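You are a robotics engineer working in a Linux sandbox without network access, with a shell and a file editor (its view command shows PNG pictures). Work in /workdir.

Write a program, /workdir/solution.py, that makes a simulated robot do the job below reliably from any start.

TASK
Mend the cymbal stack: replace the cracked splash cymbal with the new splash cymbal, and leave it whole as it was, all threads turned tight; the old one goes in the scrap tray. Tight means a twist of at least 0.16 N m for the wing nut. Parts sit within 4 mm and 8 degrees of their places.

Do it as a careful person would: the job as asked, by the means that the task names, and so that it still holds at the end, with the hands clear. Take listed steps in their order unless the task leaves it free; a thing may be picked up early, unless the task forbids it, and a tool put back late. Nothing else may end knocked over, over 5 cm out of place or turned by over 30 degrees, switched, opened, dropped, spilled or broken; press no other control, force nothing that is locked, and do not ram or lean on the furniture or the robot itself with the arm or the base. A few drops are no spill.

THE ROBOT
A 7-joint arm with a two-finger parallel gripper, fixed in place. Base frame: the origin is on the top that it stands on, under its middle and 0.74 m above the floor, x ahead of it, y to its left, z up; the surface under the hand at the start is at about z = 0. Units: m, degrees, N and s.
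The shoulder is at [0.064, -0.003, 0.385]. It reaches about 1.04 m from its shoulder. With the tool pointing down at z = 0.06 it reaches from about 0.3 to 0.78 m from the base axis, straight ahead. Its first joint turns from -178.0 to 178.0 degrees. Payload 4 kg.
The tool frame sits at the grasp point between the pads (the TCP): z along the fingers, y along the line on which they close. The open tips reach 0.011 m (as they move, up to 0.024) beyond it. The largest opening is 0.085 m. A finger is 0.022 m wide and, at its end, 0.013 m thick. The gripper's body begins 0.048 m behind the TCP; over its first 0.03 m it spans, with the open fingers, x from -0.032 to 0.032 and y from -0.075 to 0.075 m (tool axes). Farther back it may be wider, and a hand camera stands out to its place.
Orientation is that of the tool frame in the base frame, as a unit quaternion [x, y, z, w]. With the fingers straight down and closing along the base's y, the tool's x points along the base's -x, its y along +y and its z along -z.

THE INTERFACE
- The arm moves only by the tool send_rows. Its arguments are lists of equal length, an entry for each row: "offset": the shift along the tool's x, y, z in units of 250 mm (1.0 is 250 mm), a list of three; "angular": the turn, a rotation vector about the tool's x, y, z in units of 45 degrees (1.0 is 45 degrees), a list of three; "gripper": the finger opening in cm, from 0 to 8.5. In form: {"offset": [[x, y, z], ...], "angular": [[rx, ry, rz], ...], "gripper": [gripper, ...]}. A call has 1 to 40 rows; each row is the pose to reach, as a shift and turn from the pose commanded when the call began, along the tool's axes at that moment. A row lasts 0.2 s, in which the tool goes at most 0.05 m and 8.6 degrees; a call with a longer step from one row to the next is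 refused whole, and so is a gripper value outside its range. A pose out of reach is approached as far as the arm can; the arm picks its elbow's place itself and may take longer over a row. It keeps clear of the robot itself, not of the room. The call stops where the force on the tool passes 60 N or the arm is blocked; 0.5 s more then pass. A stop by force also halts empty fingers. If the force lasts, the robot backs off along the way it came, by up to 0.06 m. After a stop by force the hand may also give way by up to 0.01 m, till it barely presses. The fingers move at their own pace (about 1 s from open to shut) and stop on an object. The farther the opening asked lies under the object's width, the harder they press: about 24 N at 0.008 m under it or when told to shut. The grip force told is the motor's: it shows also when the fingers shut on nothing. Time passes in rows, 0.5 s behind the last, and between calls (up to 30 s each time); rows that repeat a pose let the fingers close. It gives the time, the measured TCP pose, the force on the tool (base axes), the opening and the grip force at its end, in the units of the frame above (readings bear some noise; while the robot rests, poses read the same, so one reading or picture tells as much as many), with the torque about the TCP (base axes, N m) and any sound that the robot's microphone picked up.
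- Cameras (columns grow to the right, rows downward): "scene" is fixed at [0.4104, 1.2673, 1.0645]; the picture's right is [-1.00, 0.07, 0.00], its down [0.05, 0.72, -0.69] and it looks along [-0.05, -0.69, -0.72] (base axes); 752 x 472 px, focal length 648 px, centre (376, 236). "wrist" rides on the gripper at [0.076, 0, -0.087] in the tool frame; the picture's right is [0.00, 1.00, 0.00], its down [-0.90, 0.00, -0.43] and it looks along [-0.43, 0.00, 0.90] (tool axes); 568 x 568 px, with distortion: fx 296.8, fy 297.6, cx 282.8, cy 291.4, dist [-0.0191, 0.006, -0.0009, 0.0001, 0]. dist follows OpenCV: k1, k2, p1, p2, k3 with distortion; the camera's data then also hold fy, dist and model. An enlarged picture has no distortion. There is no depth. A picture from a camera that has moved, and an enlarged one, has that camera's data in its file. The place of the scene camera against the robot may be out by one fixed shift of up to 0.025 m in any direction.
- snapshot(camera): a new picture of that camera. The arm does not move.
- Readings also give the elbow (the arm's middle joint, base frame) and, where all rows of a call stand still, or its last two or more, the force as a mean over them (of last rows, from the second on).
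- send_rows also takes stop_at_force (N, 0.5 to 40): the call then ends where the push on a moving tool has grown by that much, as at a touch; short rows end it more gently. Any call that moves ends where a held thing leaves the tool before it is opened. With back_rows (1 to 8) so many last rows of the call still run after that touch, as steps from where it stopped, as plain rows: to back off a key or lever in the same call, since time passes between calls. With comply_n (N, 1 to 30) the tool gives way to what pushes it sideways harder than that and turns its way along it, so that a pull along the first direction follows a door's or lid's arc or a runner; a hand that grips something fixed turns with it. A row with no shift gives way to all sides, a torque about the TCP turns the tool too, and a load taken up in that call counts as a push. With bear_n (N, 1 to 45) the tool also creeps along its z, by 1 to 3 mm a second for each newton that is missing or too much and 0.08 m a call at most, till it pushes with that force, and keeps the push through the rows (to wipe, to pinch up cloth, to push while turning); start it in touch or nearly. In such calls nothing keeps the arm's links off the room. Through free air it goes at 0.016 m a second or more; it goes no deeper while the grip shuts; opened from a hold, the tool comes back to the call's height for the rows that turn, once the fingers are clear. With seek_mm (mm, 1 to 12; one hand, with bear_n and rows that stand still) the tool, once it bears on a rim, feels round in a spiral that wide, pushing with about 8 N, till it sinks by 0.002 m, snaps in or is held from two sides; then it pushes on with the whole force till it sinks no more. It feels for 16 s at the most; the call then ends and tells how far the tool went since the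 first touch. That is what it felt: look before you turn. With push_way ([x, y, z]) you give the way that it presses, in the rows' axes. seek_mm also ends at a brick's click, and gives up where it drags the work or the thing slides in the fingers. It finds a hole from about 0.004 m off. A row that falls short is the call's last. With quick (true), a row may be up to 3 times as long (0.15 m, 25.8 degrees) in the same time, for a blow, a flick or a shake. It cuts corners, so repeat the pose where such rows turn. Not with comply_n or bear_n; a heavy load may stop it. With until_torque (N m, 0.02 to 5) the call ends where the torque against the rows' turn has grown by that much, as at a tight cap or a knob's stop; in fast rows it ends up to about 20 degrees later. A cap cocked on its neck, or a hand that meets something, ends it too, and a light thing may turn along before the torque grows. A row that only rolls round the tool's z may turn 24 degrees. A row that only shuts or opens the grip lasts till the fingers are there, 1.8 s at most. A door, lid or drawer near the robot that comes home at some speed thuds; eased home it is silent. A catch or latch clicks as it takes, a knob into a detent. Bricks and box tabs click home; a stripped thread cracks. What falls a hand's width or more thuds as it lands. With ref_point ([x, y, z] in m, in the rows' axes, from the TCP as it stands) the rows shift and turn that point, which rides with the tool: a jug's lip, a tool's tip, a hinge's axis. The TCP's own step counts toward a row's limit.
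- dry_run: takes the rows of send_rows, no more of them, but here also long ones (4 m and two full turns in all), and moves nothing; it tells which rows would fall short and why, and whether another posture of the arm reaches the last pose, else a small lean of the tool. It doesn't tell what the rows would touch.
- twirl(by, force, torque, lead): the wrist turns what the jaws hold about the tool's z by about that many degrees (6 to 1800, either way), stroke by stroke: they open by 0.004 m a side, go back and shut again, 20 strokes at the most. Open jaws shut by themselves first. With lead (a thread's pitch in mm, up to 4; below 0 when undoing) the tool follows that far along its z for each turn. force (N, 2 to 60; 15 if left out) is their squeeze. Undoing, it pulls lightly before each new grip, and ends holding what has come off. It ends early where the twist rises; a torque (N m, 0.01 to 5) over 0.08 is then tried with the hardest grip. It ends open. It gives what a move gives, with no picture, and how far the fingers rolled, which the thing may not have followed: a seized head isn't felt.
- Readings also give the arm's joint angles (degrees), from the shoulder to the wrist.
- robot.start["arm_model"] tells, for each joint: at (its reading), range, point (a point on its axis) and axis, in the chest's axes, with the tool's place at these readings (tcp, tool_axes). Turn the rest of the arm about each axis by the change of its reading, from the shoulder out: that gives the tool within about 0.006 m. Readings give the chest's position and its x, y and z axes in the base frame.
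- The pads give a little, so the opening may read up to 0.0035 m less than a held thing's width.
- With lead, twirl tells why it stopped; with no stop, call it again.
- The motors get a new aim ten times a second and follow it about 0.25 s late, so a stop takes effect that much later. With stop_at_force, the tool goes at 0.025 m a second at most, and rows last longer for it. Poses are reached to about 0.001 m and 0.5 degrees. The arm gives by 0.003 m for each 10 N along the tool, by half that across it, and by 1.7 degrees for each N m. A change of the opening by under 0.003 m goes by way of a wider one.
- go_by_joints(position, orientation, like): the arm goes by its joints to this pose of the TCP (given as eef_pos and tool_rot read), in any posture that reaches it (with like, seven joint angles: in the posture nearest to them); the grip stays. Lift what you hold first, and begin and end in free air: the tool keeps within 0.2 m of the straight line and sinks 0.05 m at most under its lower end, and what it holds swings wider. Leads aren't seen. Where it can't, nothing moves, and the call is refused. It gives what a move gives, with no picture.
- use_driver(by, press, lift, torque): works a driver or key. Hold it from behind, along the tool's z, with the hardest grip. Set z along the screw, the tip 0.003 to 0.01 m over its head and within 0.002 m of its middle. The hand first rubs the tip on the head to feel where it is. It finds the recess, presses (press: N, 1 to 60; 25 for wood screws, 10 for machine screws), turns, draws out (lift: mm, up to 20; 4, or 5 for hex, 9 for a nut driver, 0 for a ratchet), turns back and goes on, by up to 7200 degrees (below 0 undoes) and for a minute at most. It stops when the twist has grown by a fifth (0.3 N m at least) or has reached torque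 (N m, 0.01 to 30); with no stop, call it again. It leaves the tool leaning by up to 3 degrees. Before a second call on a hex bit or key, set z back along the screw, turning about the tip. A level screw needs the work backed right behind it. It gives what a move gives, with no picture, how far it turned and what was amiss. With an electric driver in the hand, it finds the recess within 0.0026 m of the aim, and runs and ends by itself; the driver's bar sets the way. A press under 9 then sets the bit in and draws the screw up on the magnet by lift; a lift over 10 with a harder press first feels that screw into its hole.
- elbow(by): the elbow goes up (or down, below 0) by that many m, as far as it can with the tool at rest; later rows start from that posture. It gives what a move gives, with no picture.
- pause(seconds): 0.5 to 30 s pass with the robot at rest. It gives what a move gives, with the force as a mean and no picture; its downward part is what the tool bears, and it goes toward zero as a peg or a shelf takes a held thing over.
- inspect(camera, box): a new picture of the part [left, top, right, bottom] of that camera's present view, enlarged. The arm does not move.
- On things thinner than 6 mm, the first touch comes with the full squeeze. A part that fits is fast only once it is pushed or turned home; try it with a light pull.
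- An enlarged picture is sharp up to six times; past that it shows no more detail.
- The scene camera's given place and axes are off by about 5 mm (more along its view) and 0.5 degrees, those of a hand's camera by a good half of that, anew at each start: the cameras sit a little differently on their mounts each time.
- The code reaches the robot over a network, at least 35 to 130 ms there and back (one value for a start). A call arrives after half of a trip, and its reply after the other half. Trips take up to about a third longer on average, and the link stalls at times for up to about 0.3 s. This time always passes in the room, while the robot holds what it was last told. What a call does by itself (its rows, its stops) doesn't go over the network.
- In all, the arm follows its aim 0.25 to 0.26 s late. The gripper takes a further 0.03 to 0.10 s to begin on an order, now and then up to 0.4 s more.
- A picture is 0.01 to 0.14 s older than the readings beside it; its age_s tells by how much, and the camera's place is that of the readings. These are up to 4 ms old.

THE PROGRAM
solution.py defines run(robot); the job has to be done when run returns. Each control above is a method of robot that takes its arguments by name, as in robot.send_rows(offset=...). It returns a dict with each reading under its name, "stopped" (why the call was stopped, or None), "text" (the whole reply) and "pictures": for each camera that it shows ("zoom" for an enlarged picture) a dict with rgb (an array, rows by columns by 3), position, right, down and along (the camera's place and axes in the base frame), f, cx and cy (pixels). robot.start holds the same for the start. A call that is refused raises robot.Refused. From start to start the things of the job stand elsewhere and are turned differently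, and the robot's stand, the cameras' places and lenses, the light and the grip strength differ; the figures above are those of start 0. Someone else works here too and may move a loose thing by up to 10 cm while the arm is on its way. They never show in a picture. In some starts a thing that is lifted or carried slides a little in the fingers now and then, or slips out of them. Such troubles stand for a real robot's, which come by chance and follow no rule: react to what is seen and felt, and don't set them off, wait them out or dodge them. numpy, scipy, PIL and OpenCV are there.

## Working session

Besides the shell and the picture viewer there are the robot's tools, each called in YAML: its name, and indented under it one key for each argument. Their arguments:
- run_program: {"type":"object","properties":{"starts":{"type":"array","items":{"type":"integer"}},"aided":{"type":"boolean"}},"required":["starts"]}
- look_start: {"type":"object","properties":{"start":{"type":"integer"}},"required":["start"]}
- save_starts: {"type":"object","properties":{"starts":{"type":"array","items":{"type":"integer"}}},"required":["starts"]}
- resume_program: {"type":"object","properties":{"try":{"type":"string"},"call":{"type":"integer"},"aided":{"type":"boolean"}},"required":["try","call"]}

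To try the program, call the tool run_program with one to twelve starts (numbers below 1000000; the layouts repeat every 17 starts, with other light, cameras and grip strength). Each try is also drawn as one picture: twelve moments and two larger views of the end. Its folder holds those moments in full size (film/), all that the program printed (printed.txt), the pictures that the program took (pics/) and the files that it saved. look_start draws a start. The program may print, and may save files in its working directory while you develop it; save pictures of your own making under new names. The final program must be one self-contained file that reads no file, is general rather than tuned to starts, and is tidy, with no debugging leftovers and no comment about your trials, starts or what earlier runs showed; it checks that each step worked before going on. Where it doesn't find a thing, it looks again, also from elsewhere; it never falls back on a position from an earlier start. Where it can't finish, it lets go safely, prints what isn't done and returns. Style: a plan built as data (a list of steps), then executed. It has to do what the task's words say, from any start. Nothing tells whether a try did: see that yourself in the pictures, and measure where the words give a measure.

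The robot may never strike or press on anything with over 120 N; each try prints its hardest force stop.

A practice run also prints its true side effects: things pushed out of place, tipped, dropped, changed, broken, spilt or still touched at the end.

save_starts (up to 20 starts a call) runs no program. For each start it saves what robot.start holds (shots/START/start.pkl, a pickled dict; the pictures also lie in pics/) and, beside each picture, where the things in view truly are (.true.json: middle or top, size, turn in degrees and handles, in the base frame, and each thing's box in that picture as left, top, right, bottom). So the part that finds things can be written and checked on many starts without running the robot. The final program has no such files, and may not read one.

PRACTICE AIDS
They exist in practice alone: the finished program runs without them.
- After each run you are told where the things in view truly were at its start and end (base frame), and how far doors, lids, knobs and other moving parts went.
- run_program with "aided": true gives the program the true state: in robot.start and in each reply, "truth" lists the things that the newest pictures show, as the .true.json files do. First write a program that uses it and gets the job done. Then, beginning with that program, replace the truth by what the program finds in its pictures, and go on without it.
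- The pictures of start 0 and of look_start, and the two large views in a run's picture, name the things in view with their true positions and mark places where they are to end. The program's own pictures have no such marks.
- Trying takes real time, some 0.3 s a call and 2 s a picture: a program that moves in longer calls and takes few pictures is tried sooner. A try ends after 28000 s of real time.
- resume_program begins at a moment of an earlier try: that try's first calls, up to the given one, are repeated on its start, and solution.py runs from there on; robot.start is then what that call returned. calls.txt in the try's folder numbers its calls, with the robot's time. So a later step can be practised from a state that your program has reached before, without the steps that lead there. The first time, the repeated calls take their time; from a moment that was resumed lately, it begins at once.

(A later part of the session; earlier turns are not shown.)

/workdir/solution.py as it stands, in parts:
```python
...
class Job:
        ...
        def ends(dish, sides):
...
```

run_program:
  starts: [171,172,173,175,176,177,178,180,181,182,183,184]

```text
start 171: the program ran to its end; ended at 671 s after 350 calls; force stops 0; side effects: none; picture: runs/072_start171/film.png
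truly, at the start (base frame, m): cymbal stand middle [0.389, -0.361, 0.075], turned 135.0 degrees; new splash cymbal middle [0.251, -0.172, 0.074], turned 130.0 degrees; cup chime middle [0.389, -0.361, 0.131], turned 135.0 degrees; cymbal felt middle [0.389, -0.361, 0.129], turned 135.0 degrees; wing nut middle [0.389, -0.361, 0.147], turned 135.0 degrees; cracked splash cymbal middle [0.389, -0.361, 0.101], turned 135.0 degrees; scrap tray top [0.488, -0.587, 0.004], turned 135.0 degrees; cymbal holder middle [0.251, -0.172, 0.046], turned 130.0 degrees; cymbal leaflet middle [0.018, -0.349, 0.133], turned 133.0 degrees; scrap tray middle [0.488, -0.587, 0.013], turned 135.0 degrees
truly, at the end (base frame, m): cymbal stand middle [0.389, -0.361, 0.075], turned 135.0 degrees; new splash cymbal middle [0.389, -0.361, 0.101], turned 163.0 degrees; cup chime middle [0.389, -0.36, 0.131], turned 166.0 degrees; cymbal felt middle [0.389, -0.361, 0.129], turned 165.0 degrees; wing nut middle [0.389, -0.361, 0.147], turned 169.0 degrees; cracked splash cymbal middle [0.488, -0.6, 0.013], turned 154.0 degrees; scrap tray top [0.488, -0.587, 0.004], turned 135.0 degrees; cymbal holder middle [0.251, -0.172, 0.046], turned 130.0 degrees; scrap tray middle [0.488, -0.587, 0.013], turned 135.0 degrees
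Done.

start 172: the program ran to its end; ended at 661 s after 338 calls; force stops 0; side effects: none; picture: runs/072_start172/film.png
truly, at the start (base frame, m): cymbal stand middle [0.361, 0.389, 0.075], turned -135.0 degrees; new splash cymbal middle [0.221, 0.231, 0.074], turned -126.0 degrees; cymbal felt middle [0.361, 0.389, 0.115], turned -135.0 degrees; cup chime middle [0.361, 0.389, 0.131], turned -135.0 degrees; cymbal felt middle [0.361, 0.389, 0.129], turned -135.0 degrees; wing nut middle [0.361, 0.389, 0.147], turned -135.0 degrees; cracked splash cymbal middle [0.361, 0.389, 0.101], turned -135.0 degrees; scrap tray top [0.633, 0.469, 0.004], turned -138.0 degrees; cymbal leaflet middle [0.365, 0.054, 0.133], turned -137.0 degrees
truly, at the end (base frame, m): cymbal stand middle [0.36, 0.389, 0.075], turned -135.0 degrees; new splash cymbal middle [0.36, 0.388, 0.101], turned -89.0 degrees; cymbal felt middle [0.36, 0.389, 0.115], turned 104.0 degrees; cup chime middle [0.361, 0.389, 0.131], turned -136.0 degrees; cymbal felt middle [0.361, 0.389, 0.129], turned -136.0 degrees; wing nut middle [0.36, 0.389, 0.147], turned -99.0 degrees; cracked splash cymbal middle [0.64, 0.467, 0.013], turned -126.0 degrees; scrap tray top [0.633, 0.469, 0.004], turned -138.0 degrees; cymbal holder middle [0.221, 0.231, 0.046], turned -126.0 degrees; scrap tray middle [0.633, 0.469, 0.013], turned -138.0 degrees; cymbal leaflet middle [0.365, 0.054, 0.133], turned -137.0 degrees
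Done.

start 173: the program ran to its end; ended at 670 s after 337 calls; force stops 0; side effects: none; picture: runs/072_start173/film.png
truly, at the start (base frame, m): cymbal stand middle [0.361, 0.389, 0.075], turned -135.0 degrees; new splash cymbal middle [0.265, 0.222, 0.074], turned -124.0 degrees; cymbal felt middle [0.361, 0.389, 0.115], turned -135.0 degrees; cup chime middle [0.361, 0.389, 0.131], turned -135.0 degrees; cymbal felt middle [0.361, 0.389, 0.129], turned -135.0 degrees; wing nut middle [0.361, 0.389, 0.147], turned -135.0 degrees; cracked splash cymbal middle [0.361, 0.389, 0.101], turned -135.0 degrees; scrap tray top [0.632, 0.5, 0.004], turned -145.0 degrees; cymbal leaflet middle [0.353, 0.014, 0.133], turned -135.0 degrees; cymbal holder middle [0.265, 0.222, 0.046], turned -124.0 degrees
truly, at the end (base frame, m): cymbal stand middle [0.361, 0.389, 0.075], turned -135.0 degrees; new splash cymbal middle [0.36, 0.388, 0.101], turned -86.0 degrees; cymbal felt middle [0.361, 0.389, 0.115], turned 164.0 degrees; cup chime middle [0.359, 0.389, 0.131], turned -144.0 degrees; cymbal felt middle [0.361, 0.389, 0.129], turned -144.0 degrees; wing nut middle [0.361, 0.389, 0.147], turned -77.0 degrees; cracked splash cymbal middle [0.653, 0.495, 0.013], turned -126.0 degrees; scrap tray top [0.632, 0.5, 0.004], turned -145.0 degrees; cymbal holder middle [0.265, 0.222, 0.046], turned -124.0 degrees; scrap tray middle [0.632, 0.5, 0.013], turned -145.0 degrees
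Done.

start 175: the program ran to its end; ended at 698 s after 371 calls; force stops 0; side effects: none; picture: runs/072_start175/film.png
truly, at the start (base frame, m): cymbal stand middle [0.396, 0.353, 0.075], turned -135.0 degrees; new splash cymbal middle [0.297, 0.186, 0.074], turned -153.0 degrees; cymbal felt middle [0.396, 0.353, 0.115], turned -135.0 degrees; cup chime middle [0.396, 0.353, 0.131], turned -135.0 degrees; cymbal felt middle [0.396, 0.353, 0.129], turned -135.0 degrees; wing nut middle [0.396, 0.353, 0.147], turned -135.0 degrees; cracked splash cymbal middle [0.396, 0.353, 0.101], turned -135.0 degrees; scrap tray top [0.63, 0.449, 0.004], turned -135.0 degrees; cymbal holder middle [0.297, 0.186, 0.046], turned -153.0 degrees
truly, at the end (base frame, m): cymbal stand middle [0.396, 0.353, 0.075], turned -135.0 degrees; new splash cymbal middle [0.396, 0.353, 0.101], turned -120.0 degrees; cymbal felt middle [0.396, 0.354, 0.115], turned 120.0 degrees; cup chime middle [0.396, 0.353, 0.131], turned -137.0 degrees; cymbal felt middle [0.396, 0.354, 0.129], turned -137.0 degrees; wing nut middle [0.396, 0.353, 0.147], turned -93.0 degrees; cracked splash cymbal middle [0.649, 0.446, 0.013], turned -115.0 degrees; scrap tray top [0.63, 0.449, 0.004], turned -135.0 degrees; cymbal holder middle [0.297, 0.186, 0.046], turned -153.0 degrees; scrap tray middle [0.63, 0.449, 0.013], turned -135.0 degrees
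Done.

start 176: the program ran to its end; ended at 700 s after 339 calls; force stops 0; side effects: none; picture: runs/072_start176/film.png
truly, at the start (base frame, m): cymbal stand middle [0.389, -0.36, 0.075], turned 135.0 degrees; new splash cymbal middle [0.211, -0.232, 0.074], turned 107.0 degrees; cymbal felt middle [0.389, -0.36, 0.115], turned 135.0 degrees; cup chime middle [0.389, -0.361, 0.131], turned 135.0 degrees; cymbal felt middle [0.389, -0.361, 0.129], turned 135.0 degrees; wing nut middle [0.389, -0.36, 0.147], turned 135.0 degrees; cracked splash cymbal middle [0.389, -0.36, 0.101], turned 135.0 degrees; scrap tray top [0.488, -0.587, 0.004], turned 135.0 degrees; cymbal leaflet middle [-0.009, -0.326, 0.133], turned 136.0 degrees; cymbal holder middle [0.211, -0.232, 0.046], turned 107.0 degrees
truly, at the end (base frame, m): cymbal stand middle [0.389, -0.361, 0.075], turned 135.0 degrees; new splash cymbal middle [0.389, -0.36, 0.101], turned 146.0 degrees; cymbal felt middle [0.389, -0.361, 0.115], turned -107.0 degrees; cup chime middle [0.388, -0.36, 0.131], turned 177.0 degrees; cymbal felt middle [0.388, -0.36, 0.129], turned 175.0 degrees; wing nut middle [0.389, -0.361, 0.147], turned -101.0 degrees; cracked splash cymbal middle [0.487, -0.605, 0.013], turned 164.0 degrees; scrap tray top [0.488, -0.587, 0.004], turned 135.0 degrees; scrap tray middle [0.488, -0.587, 0.013], turned 135.0 degrees; cymbal holder middle [0.211, -0.232, 0.046], turned 107.0 degrees
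put the middle felt back: the fingers missed the middle felt
Done.

start 177: the program ran to its end; ended at 688 s after 364 calls; force stops 0; side effects: none; picture: runs/072_start177/film.png
truly, at the start (base frame, m): cymbal stand middle [0.354, -0.325, 0.075], turned 135.0 degrees; new splash cymbal middle [0.181, -0.215, 0.074], turned 157.0 degrees; cymbal felt middle [0.354, -0.325, 0.115], turned 135.0 degrees; cup chime middle [0.354, -0.325, 0.131], turned 135.0 degrees; cymbal felt middle [0.354, -0.325, 0.129], turned 135.0 degrees; wing nut middle [0.354, -0.325, 0.147], turned 135.0 degrees; cracked splash cymbal middle [0.354, -0.325, 0.101], turned 135.0 degrees; scrap tray top [0.456, -0.58, 0.004], turned 126.0 degrees
truly, at the end (base frame, m): cymbal stand middle [0.354, -0.325, 0.075], turned 135.0 degrees; new splash cymbal middle [0.354, -0.325, 0.101], turned -166.0 degrees; cymbal felt middle [0.353, -0.325, 0.115], turned -121.0 degrees; cup chime middle [0.353, -0.325, 0.131], turned 116.0 degrees; cymbal felt middle [0.353, -0.325, 0.129], turned 119.0 degrees; wing nut middle [0.354, -0.325, 0.147], turned -161.0 degrees; cracked splash cymbal middle [0.456, -0.596, 0.013], turned 165.0 degrees; scrap tray top [0.456, -0.58, 0.004], turned 126.0 degrees; cymbal holder middle [0.181, -0.215, 0.046], turned 157.0 degrees; scrap tray middle [0.456, -0.58, 0.013], turned 126.0 degrees
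Done.

start 178: the program ran to its end; ended at 677 s after 342 calls; force stops 0; side effects: none; picture: runs/072_start178/film.png
truly, at the start (base frame, m): cymbal stand middle [0.53, 0.02, 0.075], turned 180.0 degrees; new splash cymbal middle [0.309, 0.043, 0.074], turned -178.0 degrees; cup chime middle [0.53, 0.02, 0.131], turned -180.0 degrees; cymbal felt middle [0.53, 0.02, 0.129], turned 180.0 degrees; wing nut middle [0.53, 0.02, 0.147], turned 180.0 degrees; cracked splash cymbal middle [0.53, 0.02, 0.101], turned -180.0 degrees; scrap tray top [0.785, -0.118, 0.004], turned -176.0 degrees; cymbal holder middle [0.309, 0.043, 0.046], turned -178.0 degrees; cymbal leaflet middle [0.298, -0.225, 0.133], turned 180.0 degrees
truly, at the end (base frame, m): cymbal stand middle [0.53, 0.02, 0.075], turned 180.0 degrees; new splash cymbal middle [0.53, 0.02, 0.101], turned -148.0 degrees; cup chime middle [0.529, 0.02, 0.131], turned 166.0 degrees; cymbal felt middle [0.529, 0.02, 0.129], turned 165.0 degrees; wing nut middle [0.53, 0.02, 0.147], turned 165.0 degrees; cracked splash cymbal middle [0.797, -0.139, 0.013], turned -167.0 degrees; scrap tray top [0.785, -0.118, 0.004], turned -176.0 degrees; cymbal holder middle [0.309, 0.043, 0.046], turned -178.0 degrees; scrap tray middle [0.785, -0.118, 0.013], turned -176.0 degrees; cymbal leaflet middle [0.298, -0.225, 0.133], turned 180.0 degrees
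Done.

start 180: the program ran to its end; ended at 657 s after 317 calls; force stops 0; side effects: none; picture: runs/072_start180/film.png
truly, at the start (base frame, m): cymbal stand middle [0.12, 0.47, 0.075], turned 90.0 degrees; new splash cymbal middle [0.124, 0.703, 0.074], turned 74.0 degrees; cup chime middle [0.12, 0.47, 0.131], turned 90.0 degrees; cymbal felt middle [0.12, 0.47, 0.129], turned 90.0 degrees; wing nut middle [0.12, 0.47, 0.147], turned 90.0 degrees; cracked splash cymbal middle [0.12, 0.47, 0.101], turned 90.0 degrees; scrap tray top [0.03, 0.24, 0.004], turned 90.0 degrees; cymbal leaflet middle [-0.105, 0.768, 0.133], turned 97.0 degrees; scrap tray middle [0.03, 0.24, 0.013], turned 90.0 degrees
truly, at the end (base frame, m): cymbal stand middle [0.12, 0.47, 0.075], turned 90.0 degrees; new splash cymbal middle [0.12, 0.47, 0.101], turned 82.0 degrees; cup chime middle [0.12, 0.469, 0.131], turned 92.0 degrees; cymbal felt middle [0.119, 0.47, 0.129], turned 92.0 degrees; wing nut middle [0.12, 0.47, 0.147], turned 153.0 degrees; cracked splash cymbal middle [0.037, 0.247, 0.013], turned 147.0 degrees; scrap tray top [0.03, 0.24, 0.004], turned 90.0 degrees; scrap tray middle [0.03, 0.24, 0.013], turned 90.0 degrees; cymbal holder middle [0.124, 0.703, 0.046], turned 74.0 degrees; cymbal leaflet middle [-0.105, 0.768, 0.133], turned 97.0 degrees
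Done.

start 181: the program ran to its end; ended at 827 s after 406 calls; force stops 0; side effects: none; picture: runs/072_start181/film.png
truly, at the start (base frame, m): cymbal stand middle [0.318, -0.36, 0.075], turned 135.0 degrees; new splash cymbal middle [0.184, -0.219, 0.074], turned 137.0 degrees; cup chime middle [0.318, -0.361, 0.131], turned 135.0 degrees; cymbal felt middle [0.318, -0.361, 0.129], turned 135.0 degrees; wing nut middle [0.318, -0.36, 0.147], turned 135.0 degrees; cracked splash cymbal middle [0.318, -0.36, 0.101], turned 135.0 degrees; scrap tray top [0.41, -0.632, 0.004], turned 140.0 degrees; cymbal holder middle [0.184, -0.219, 0.046], turned 137.0 degrees; cymbal leaflet middle [-0.012, -0.347, 0.133], turned 141.0 degrees
truly, at the end (base frame, m): cymbal stand middle [0.318, -0.36, 0.075], turned 135.0 degrees; new splash cymbal middle [0.319, -0.361, 0.101], turned 163.0 degrees; cup chime middle [0.319, -0.36, 0.131], turned 150.0 degrees; cymbal felt middle [0.318, -0.36, 0.129], turned 150.0 degrees; wing nut middle [0.318, -0.36, 0.147], turned -125.0 degrees; cracked splash cymbal middle [0.41, -0.647, 0.013], turned 171.0 degrees; scrap tray top [0.41, -0.632, 0.004], turned 140.0 degrees; cymbal holder middle [0.184, -0.219, 0.046], turned 137.0 degrees; scrap tray middle [0.41, -0.632, 0.013], turned 140.0 degrees; cymbal leaflet middle [-0.012, -0.347, 0.133], turned 141.0 degrees
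set the wing nut on the rod: the part left the fingers
set the wing nut on the rod: the wing nut had to be set down to be taken anew
set the wing nut on the rod: the wing nut had to be set down to be taken anew
Done.

start 182: the program ran to its end; ended at 684 s after 374 calls; force stops 0; side effects: none; picture: runs/072_start182/film.png
truly, at the start (base frame, m): cymbal stand middle [0.396, 0.353, 0.075], turned -135.0 degrees; new splash cymbal middle [0.255, 0.2, 0.074], turned -112.0 degrees; cup chime middle [0.396, 0.353, 0.131], turned -135.0 degrees; cymbal felt middle [0.396, 0.353, 0.129], turned -135.0 degrees; wing nut middle [0.396, 0.353, 0.147], turned -135.0 degrees; cracked splash cymbal middle [0.396, 0.353, 0.101], turned -135.0 degrees; scrap tray top [0.664, 0.452, 0.004], turned -128.0 degrees; cymbal leaflet middle [0.387, -0.017, 0.133], turned -132.0 degrees
truly, at the end (base frame, m): cymbal stand middle [0.396, 0.353, 0.075], turned -135.0 degrees; new splash cymbal middle [0.396, 0.353, 0.101], turned -78.0 degrees; cup chime middle [0.395, 0.353, 0.131], turned -134.0 degrees; cymbal felt middle [0.396, 0.353, 0.129], turned -143.0 degrees; wing nut middle [0.396, 0.353, 0.147], turned 13.0 degrees; cracked splash cymbal middle [0.682, 0.449, 0.013], turned -115.0 degrees; scrap tray top [0.664, 0.452, 0.004], turned -128.0 degrees; cymbal holder middle [0.255, 0.2, 0.046], turned -112.0 degrees; scrap tray middle [0.664, 0.452, 0.013], turned -128.0 degrees; cymbal leaflet middle [0.387, -0.017, 0.133], turned -132.0 degrees
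Done.

start 183: the program ran to its end; ended at 1840 s after 704 calls; force stops 0; side effects: none; picture: runs/072_start183/film.png
truly, at the start (base frame, m): cymbal stand middle [0.361, 0.389, 0.075], turned -135.0 degrees; new splash cymbal middle [0.223, 0.189, 0.074], turned -136.0 degrees; cup chime middle [0.361, 0.389, 0.131], turned -135.0 degrees; cymbal felt middle [0.361, 0.389, 0.129], turned -135.0 degrees; wing nut middle [0.361, 0.389, 0.147], turned -135.0 degrees; cracked splash cymbal middle [0.361, 0.389, 0.101], turned -135.0 degrees; scrap tray top [0.631, 0.503, 0.004], turned -144.0 degrees; cymbal leaflet middle [0.345, 0.008, 0.133], turned -132.0 degrees; cymbal holder middle [0.223, 0.189, 0.046], turned -136.0 degrees
truly, at the end (base frame, m): cymbal stand middle [0.355, 0.384, 0.075], turned -118.0 degrees; new splash cymbal middle [0.354, 0.383, 0.101], turned -99.0 degrees; cup chime middle [0.354, 0.383, 0.131], turned -126.0 degrees; cymbal felt middle [0.355, 0.384, 0.129], turned -132.0 degrees; wing nut middle [0.355, 0.384, 0.147], turned -128.0 degrees; cracked splash cymbal middle [0.643, 0.499, 0.013], turned -104.0 degrees; scrap tray top [0.63, 0.503, 0.004], turned -144.0 degrees; cymbal holder middle [0.223, 0.189, 0.046], turned -136.0 degrees; scrap tray middle [0.63, 0.503, 0.013], turned -144.0 degrees
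unscrew the wing nut and set it down: the wing nut is not in the fingers
unscrew the wing nut and set it down: the wing nut is not to be seen
unscrew the wing nut and set it down: the fingers missed the wing nut
unscrew the wing nut and set it down: the wing nut is not in the fingers
unscrew the wing nut and set it down: the fingers touched something on the way to the wing nut
take off the chime with the top felt: the chime may no longer be where it was
put the new splash on the rod: the stand is no longer where it was
set the wing nut on the rod: the wing nut had to be set down to be taken anew
set the wing nut on the rod: the wing nut had to be set down to be taken anew
Done.

start 184: the program ran to its end; ended at 648 s after 321 calls; force stops 0; side effects: none; picture: runs/072_start184/film.png
truly, at the start (base frame, m): cymbal stand middle [0.325, 0.353, 0.075], turned -135.0 degrees; new splash cymbal middle [0.218, 0.183, 0.074], turned -136.0 degrees; cup chime middle [0.325, 0.353, 0.131], turned -135.0 degrees; cymbal felt middle [0.325, 0.353, 0.129], turned -135.0 degrees; wing nut middle [0.325, 0.353, 0.147], turned -135.0 degrees; cracked splash cymbal middle [0.325, 0.354, 0.101], turned -135.0 degrees; scrap tray top [0.604, 0.42, 0.004], turned -133.0 degrees
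truly, at the end (base frame, m): cymbal stand middle [0.325, 0.353, 0.075], turned -135.0 degrees; new splash cymbal middle [0.325, 0.353, 0.101], turned -104.0 degrees; cup chime middle [0.324, 0.353, 0.131], turned -135.0 degrees; cymbal felt middle [0.326, 0.353, 0.129], turned -135.0 degrees; wing nut middle [0.325, 0.353, 0.147], turned -26.0 degrees; cracked splash cymbal middle [0.624, 0.411, 0.013], turned -137.0 degrees; scrap tray top [0.604, 0.42, 0.004], turned -133.0 degrees; cymbal holder middle [0.218, 0.183, 0.046], turned -136.0 degrees; scrap tray middle [0.604, 0.42, 0.013], turned -133.0 degrees
Done.
```

```bash
cd /workdir && cmp solution.py runs/072_start183/solution.py && echo "same as the version that ran"; grep -n -i "truth\|open(\|pickle\|probe\|debug\|TODO" solution.py; python3 - <<'EOF'
import cv2,glob,numpy as np
ims=[]
for f in sorted(glob.glob('/workdir/runs/072_start*')):
    p=sorted(glob.glob(f+'/film/*.png'))[-1]
    im=cv2.resize(cv2.imread(p),(480,300),interpolation=cv2.INTER_AREA)
    cv2.putText(im,f[-3:],(5,22),0,0.8,(0,0,255),2); ims.append(im)
cv2.imwrite('/workdir/v/ends.png',np.vstack([np.hstack(ims[i:i+4]) for i in range(0,12,4)]))
EOF
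```

```text
same as the version that ran
582:        probes = pixels[:, None] + steps[:, None] * normals[:, None]
583:        strips = [self.sample(probes + k * along[:, None]) for k in (-1.5, 0, 1.5)]
```

View /workdir/v/ends.png

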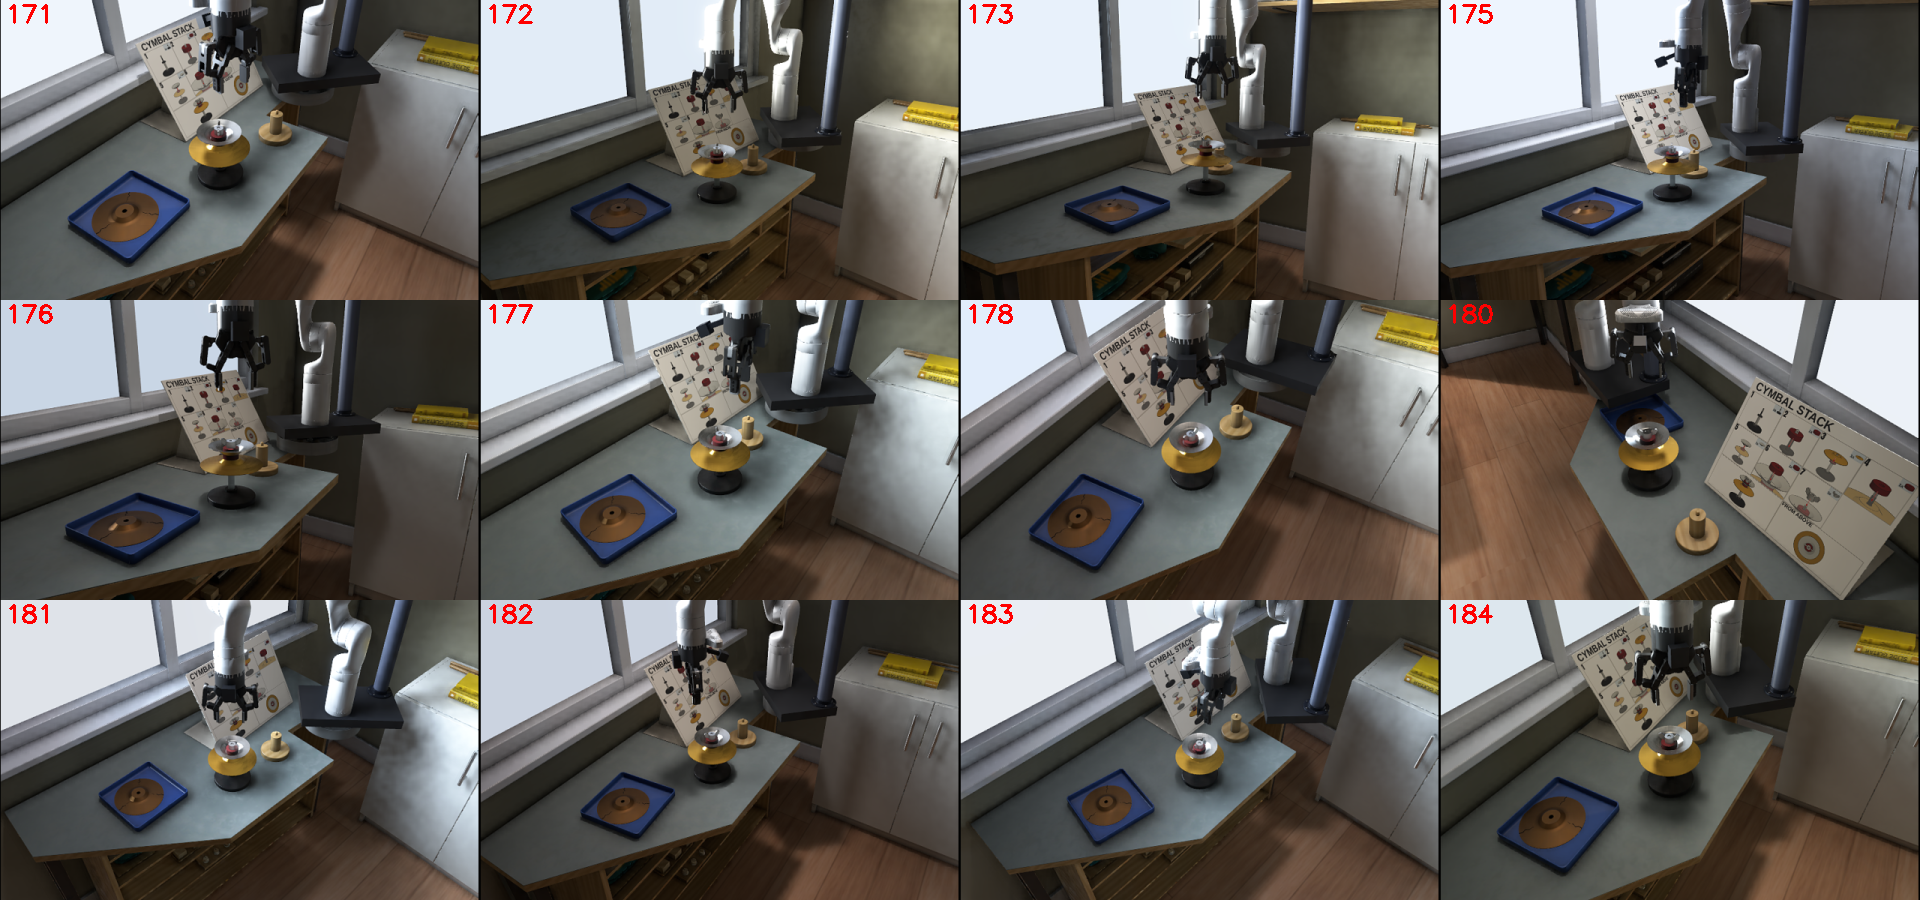

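View /workdir/runs/072_start183/film.png

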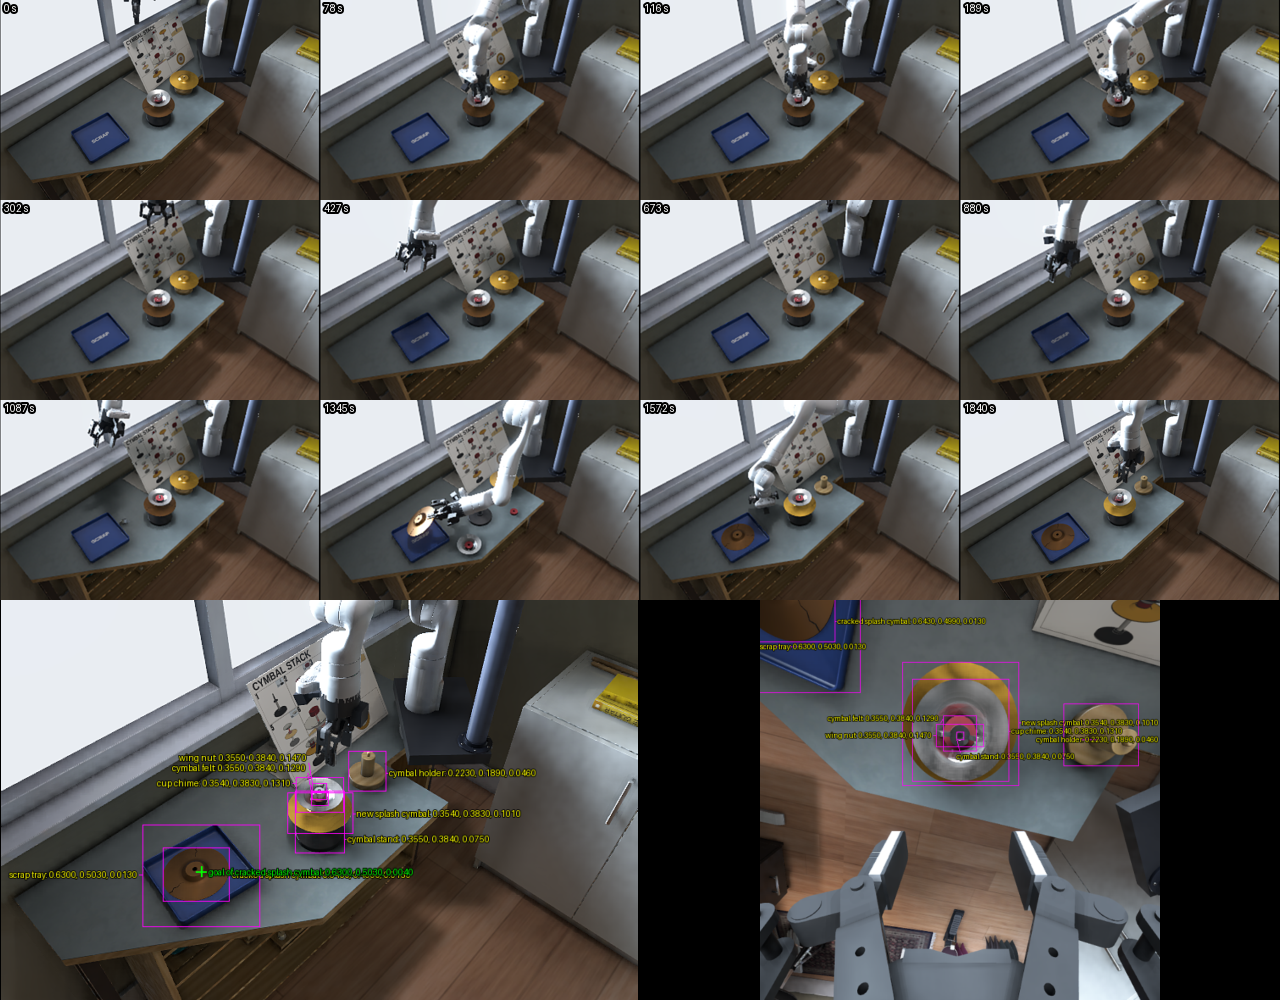

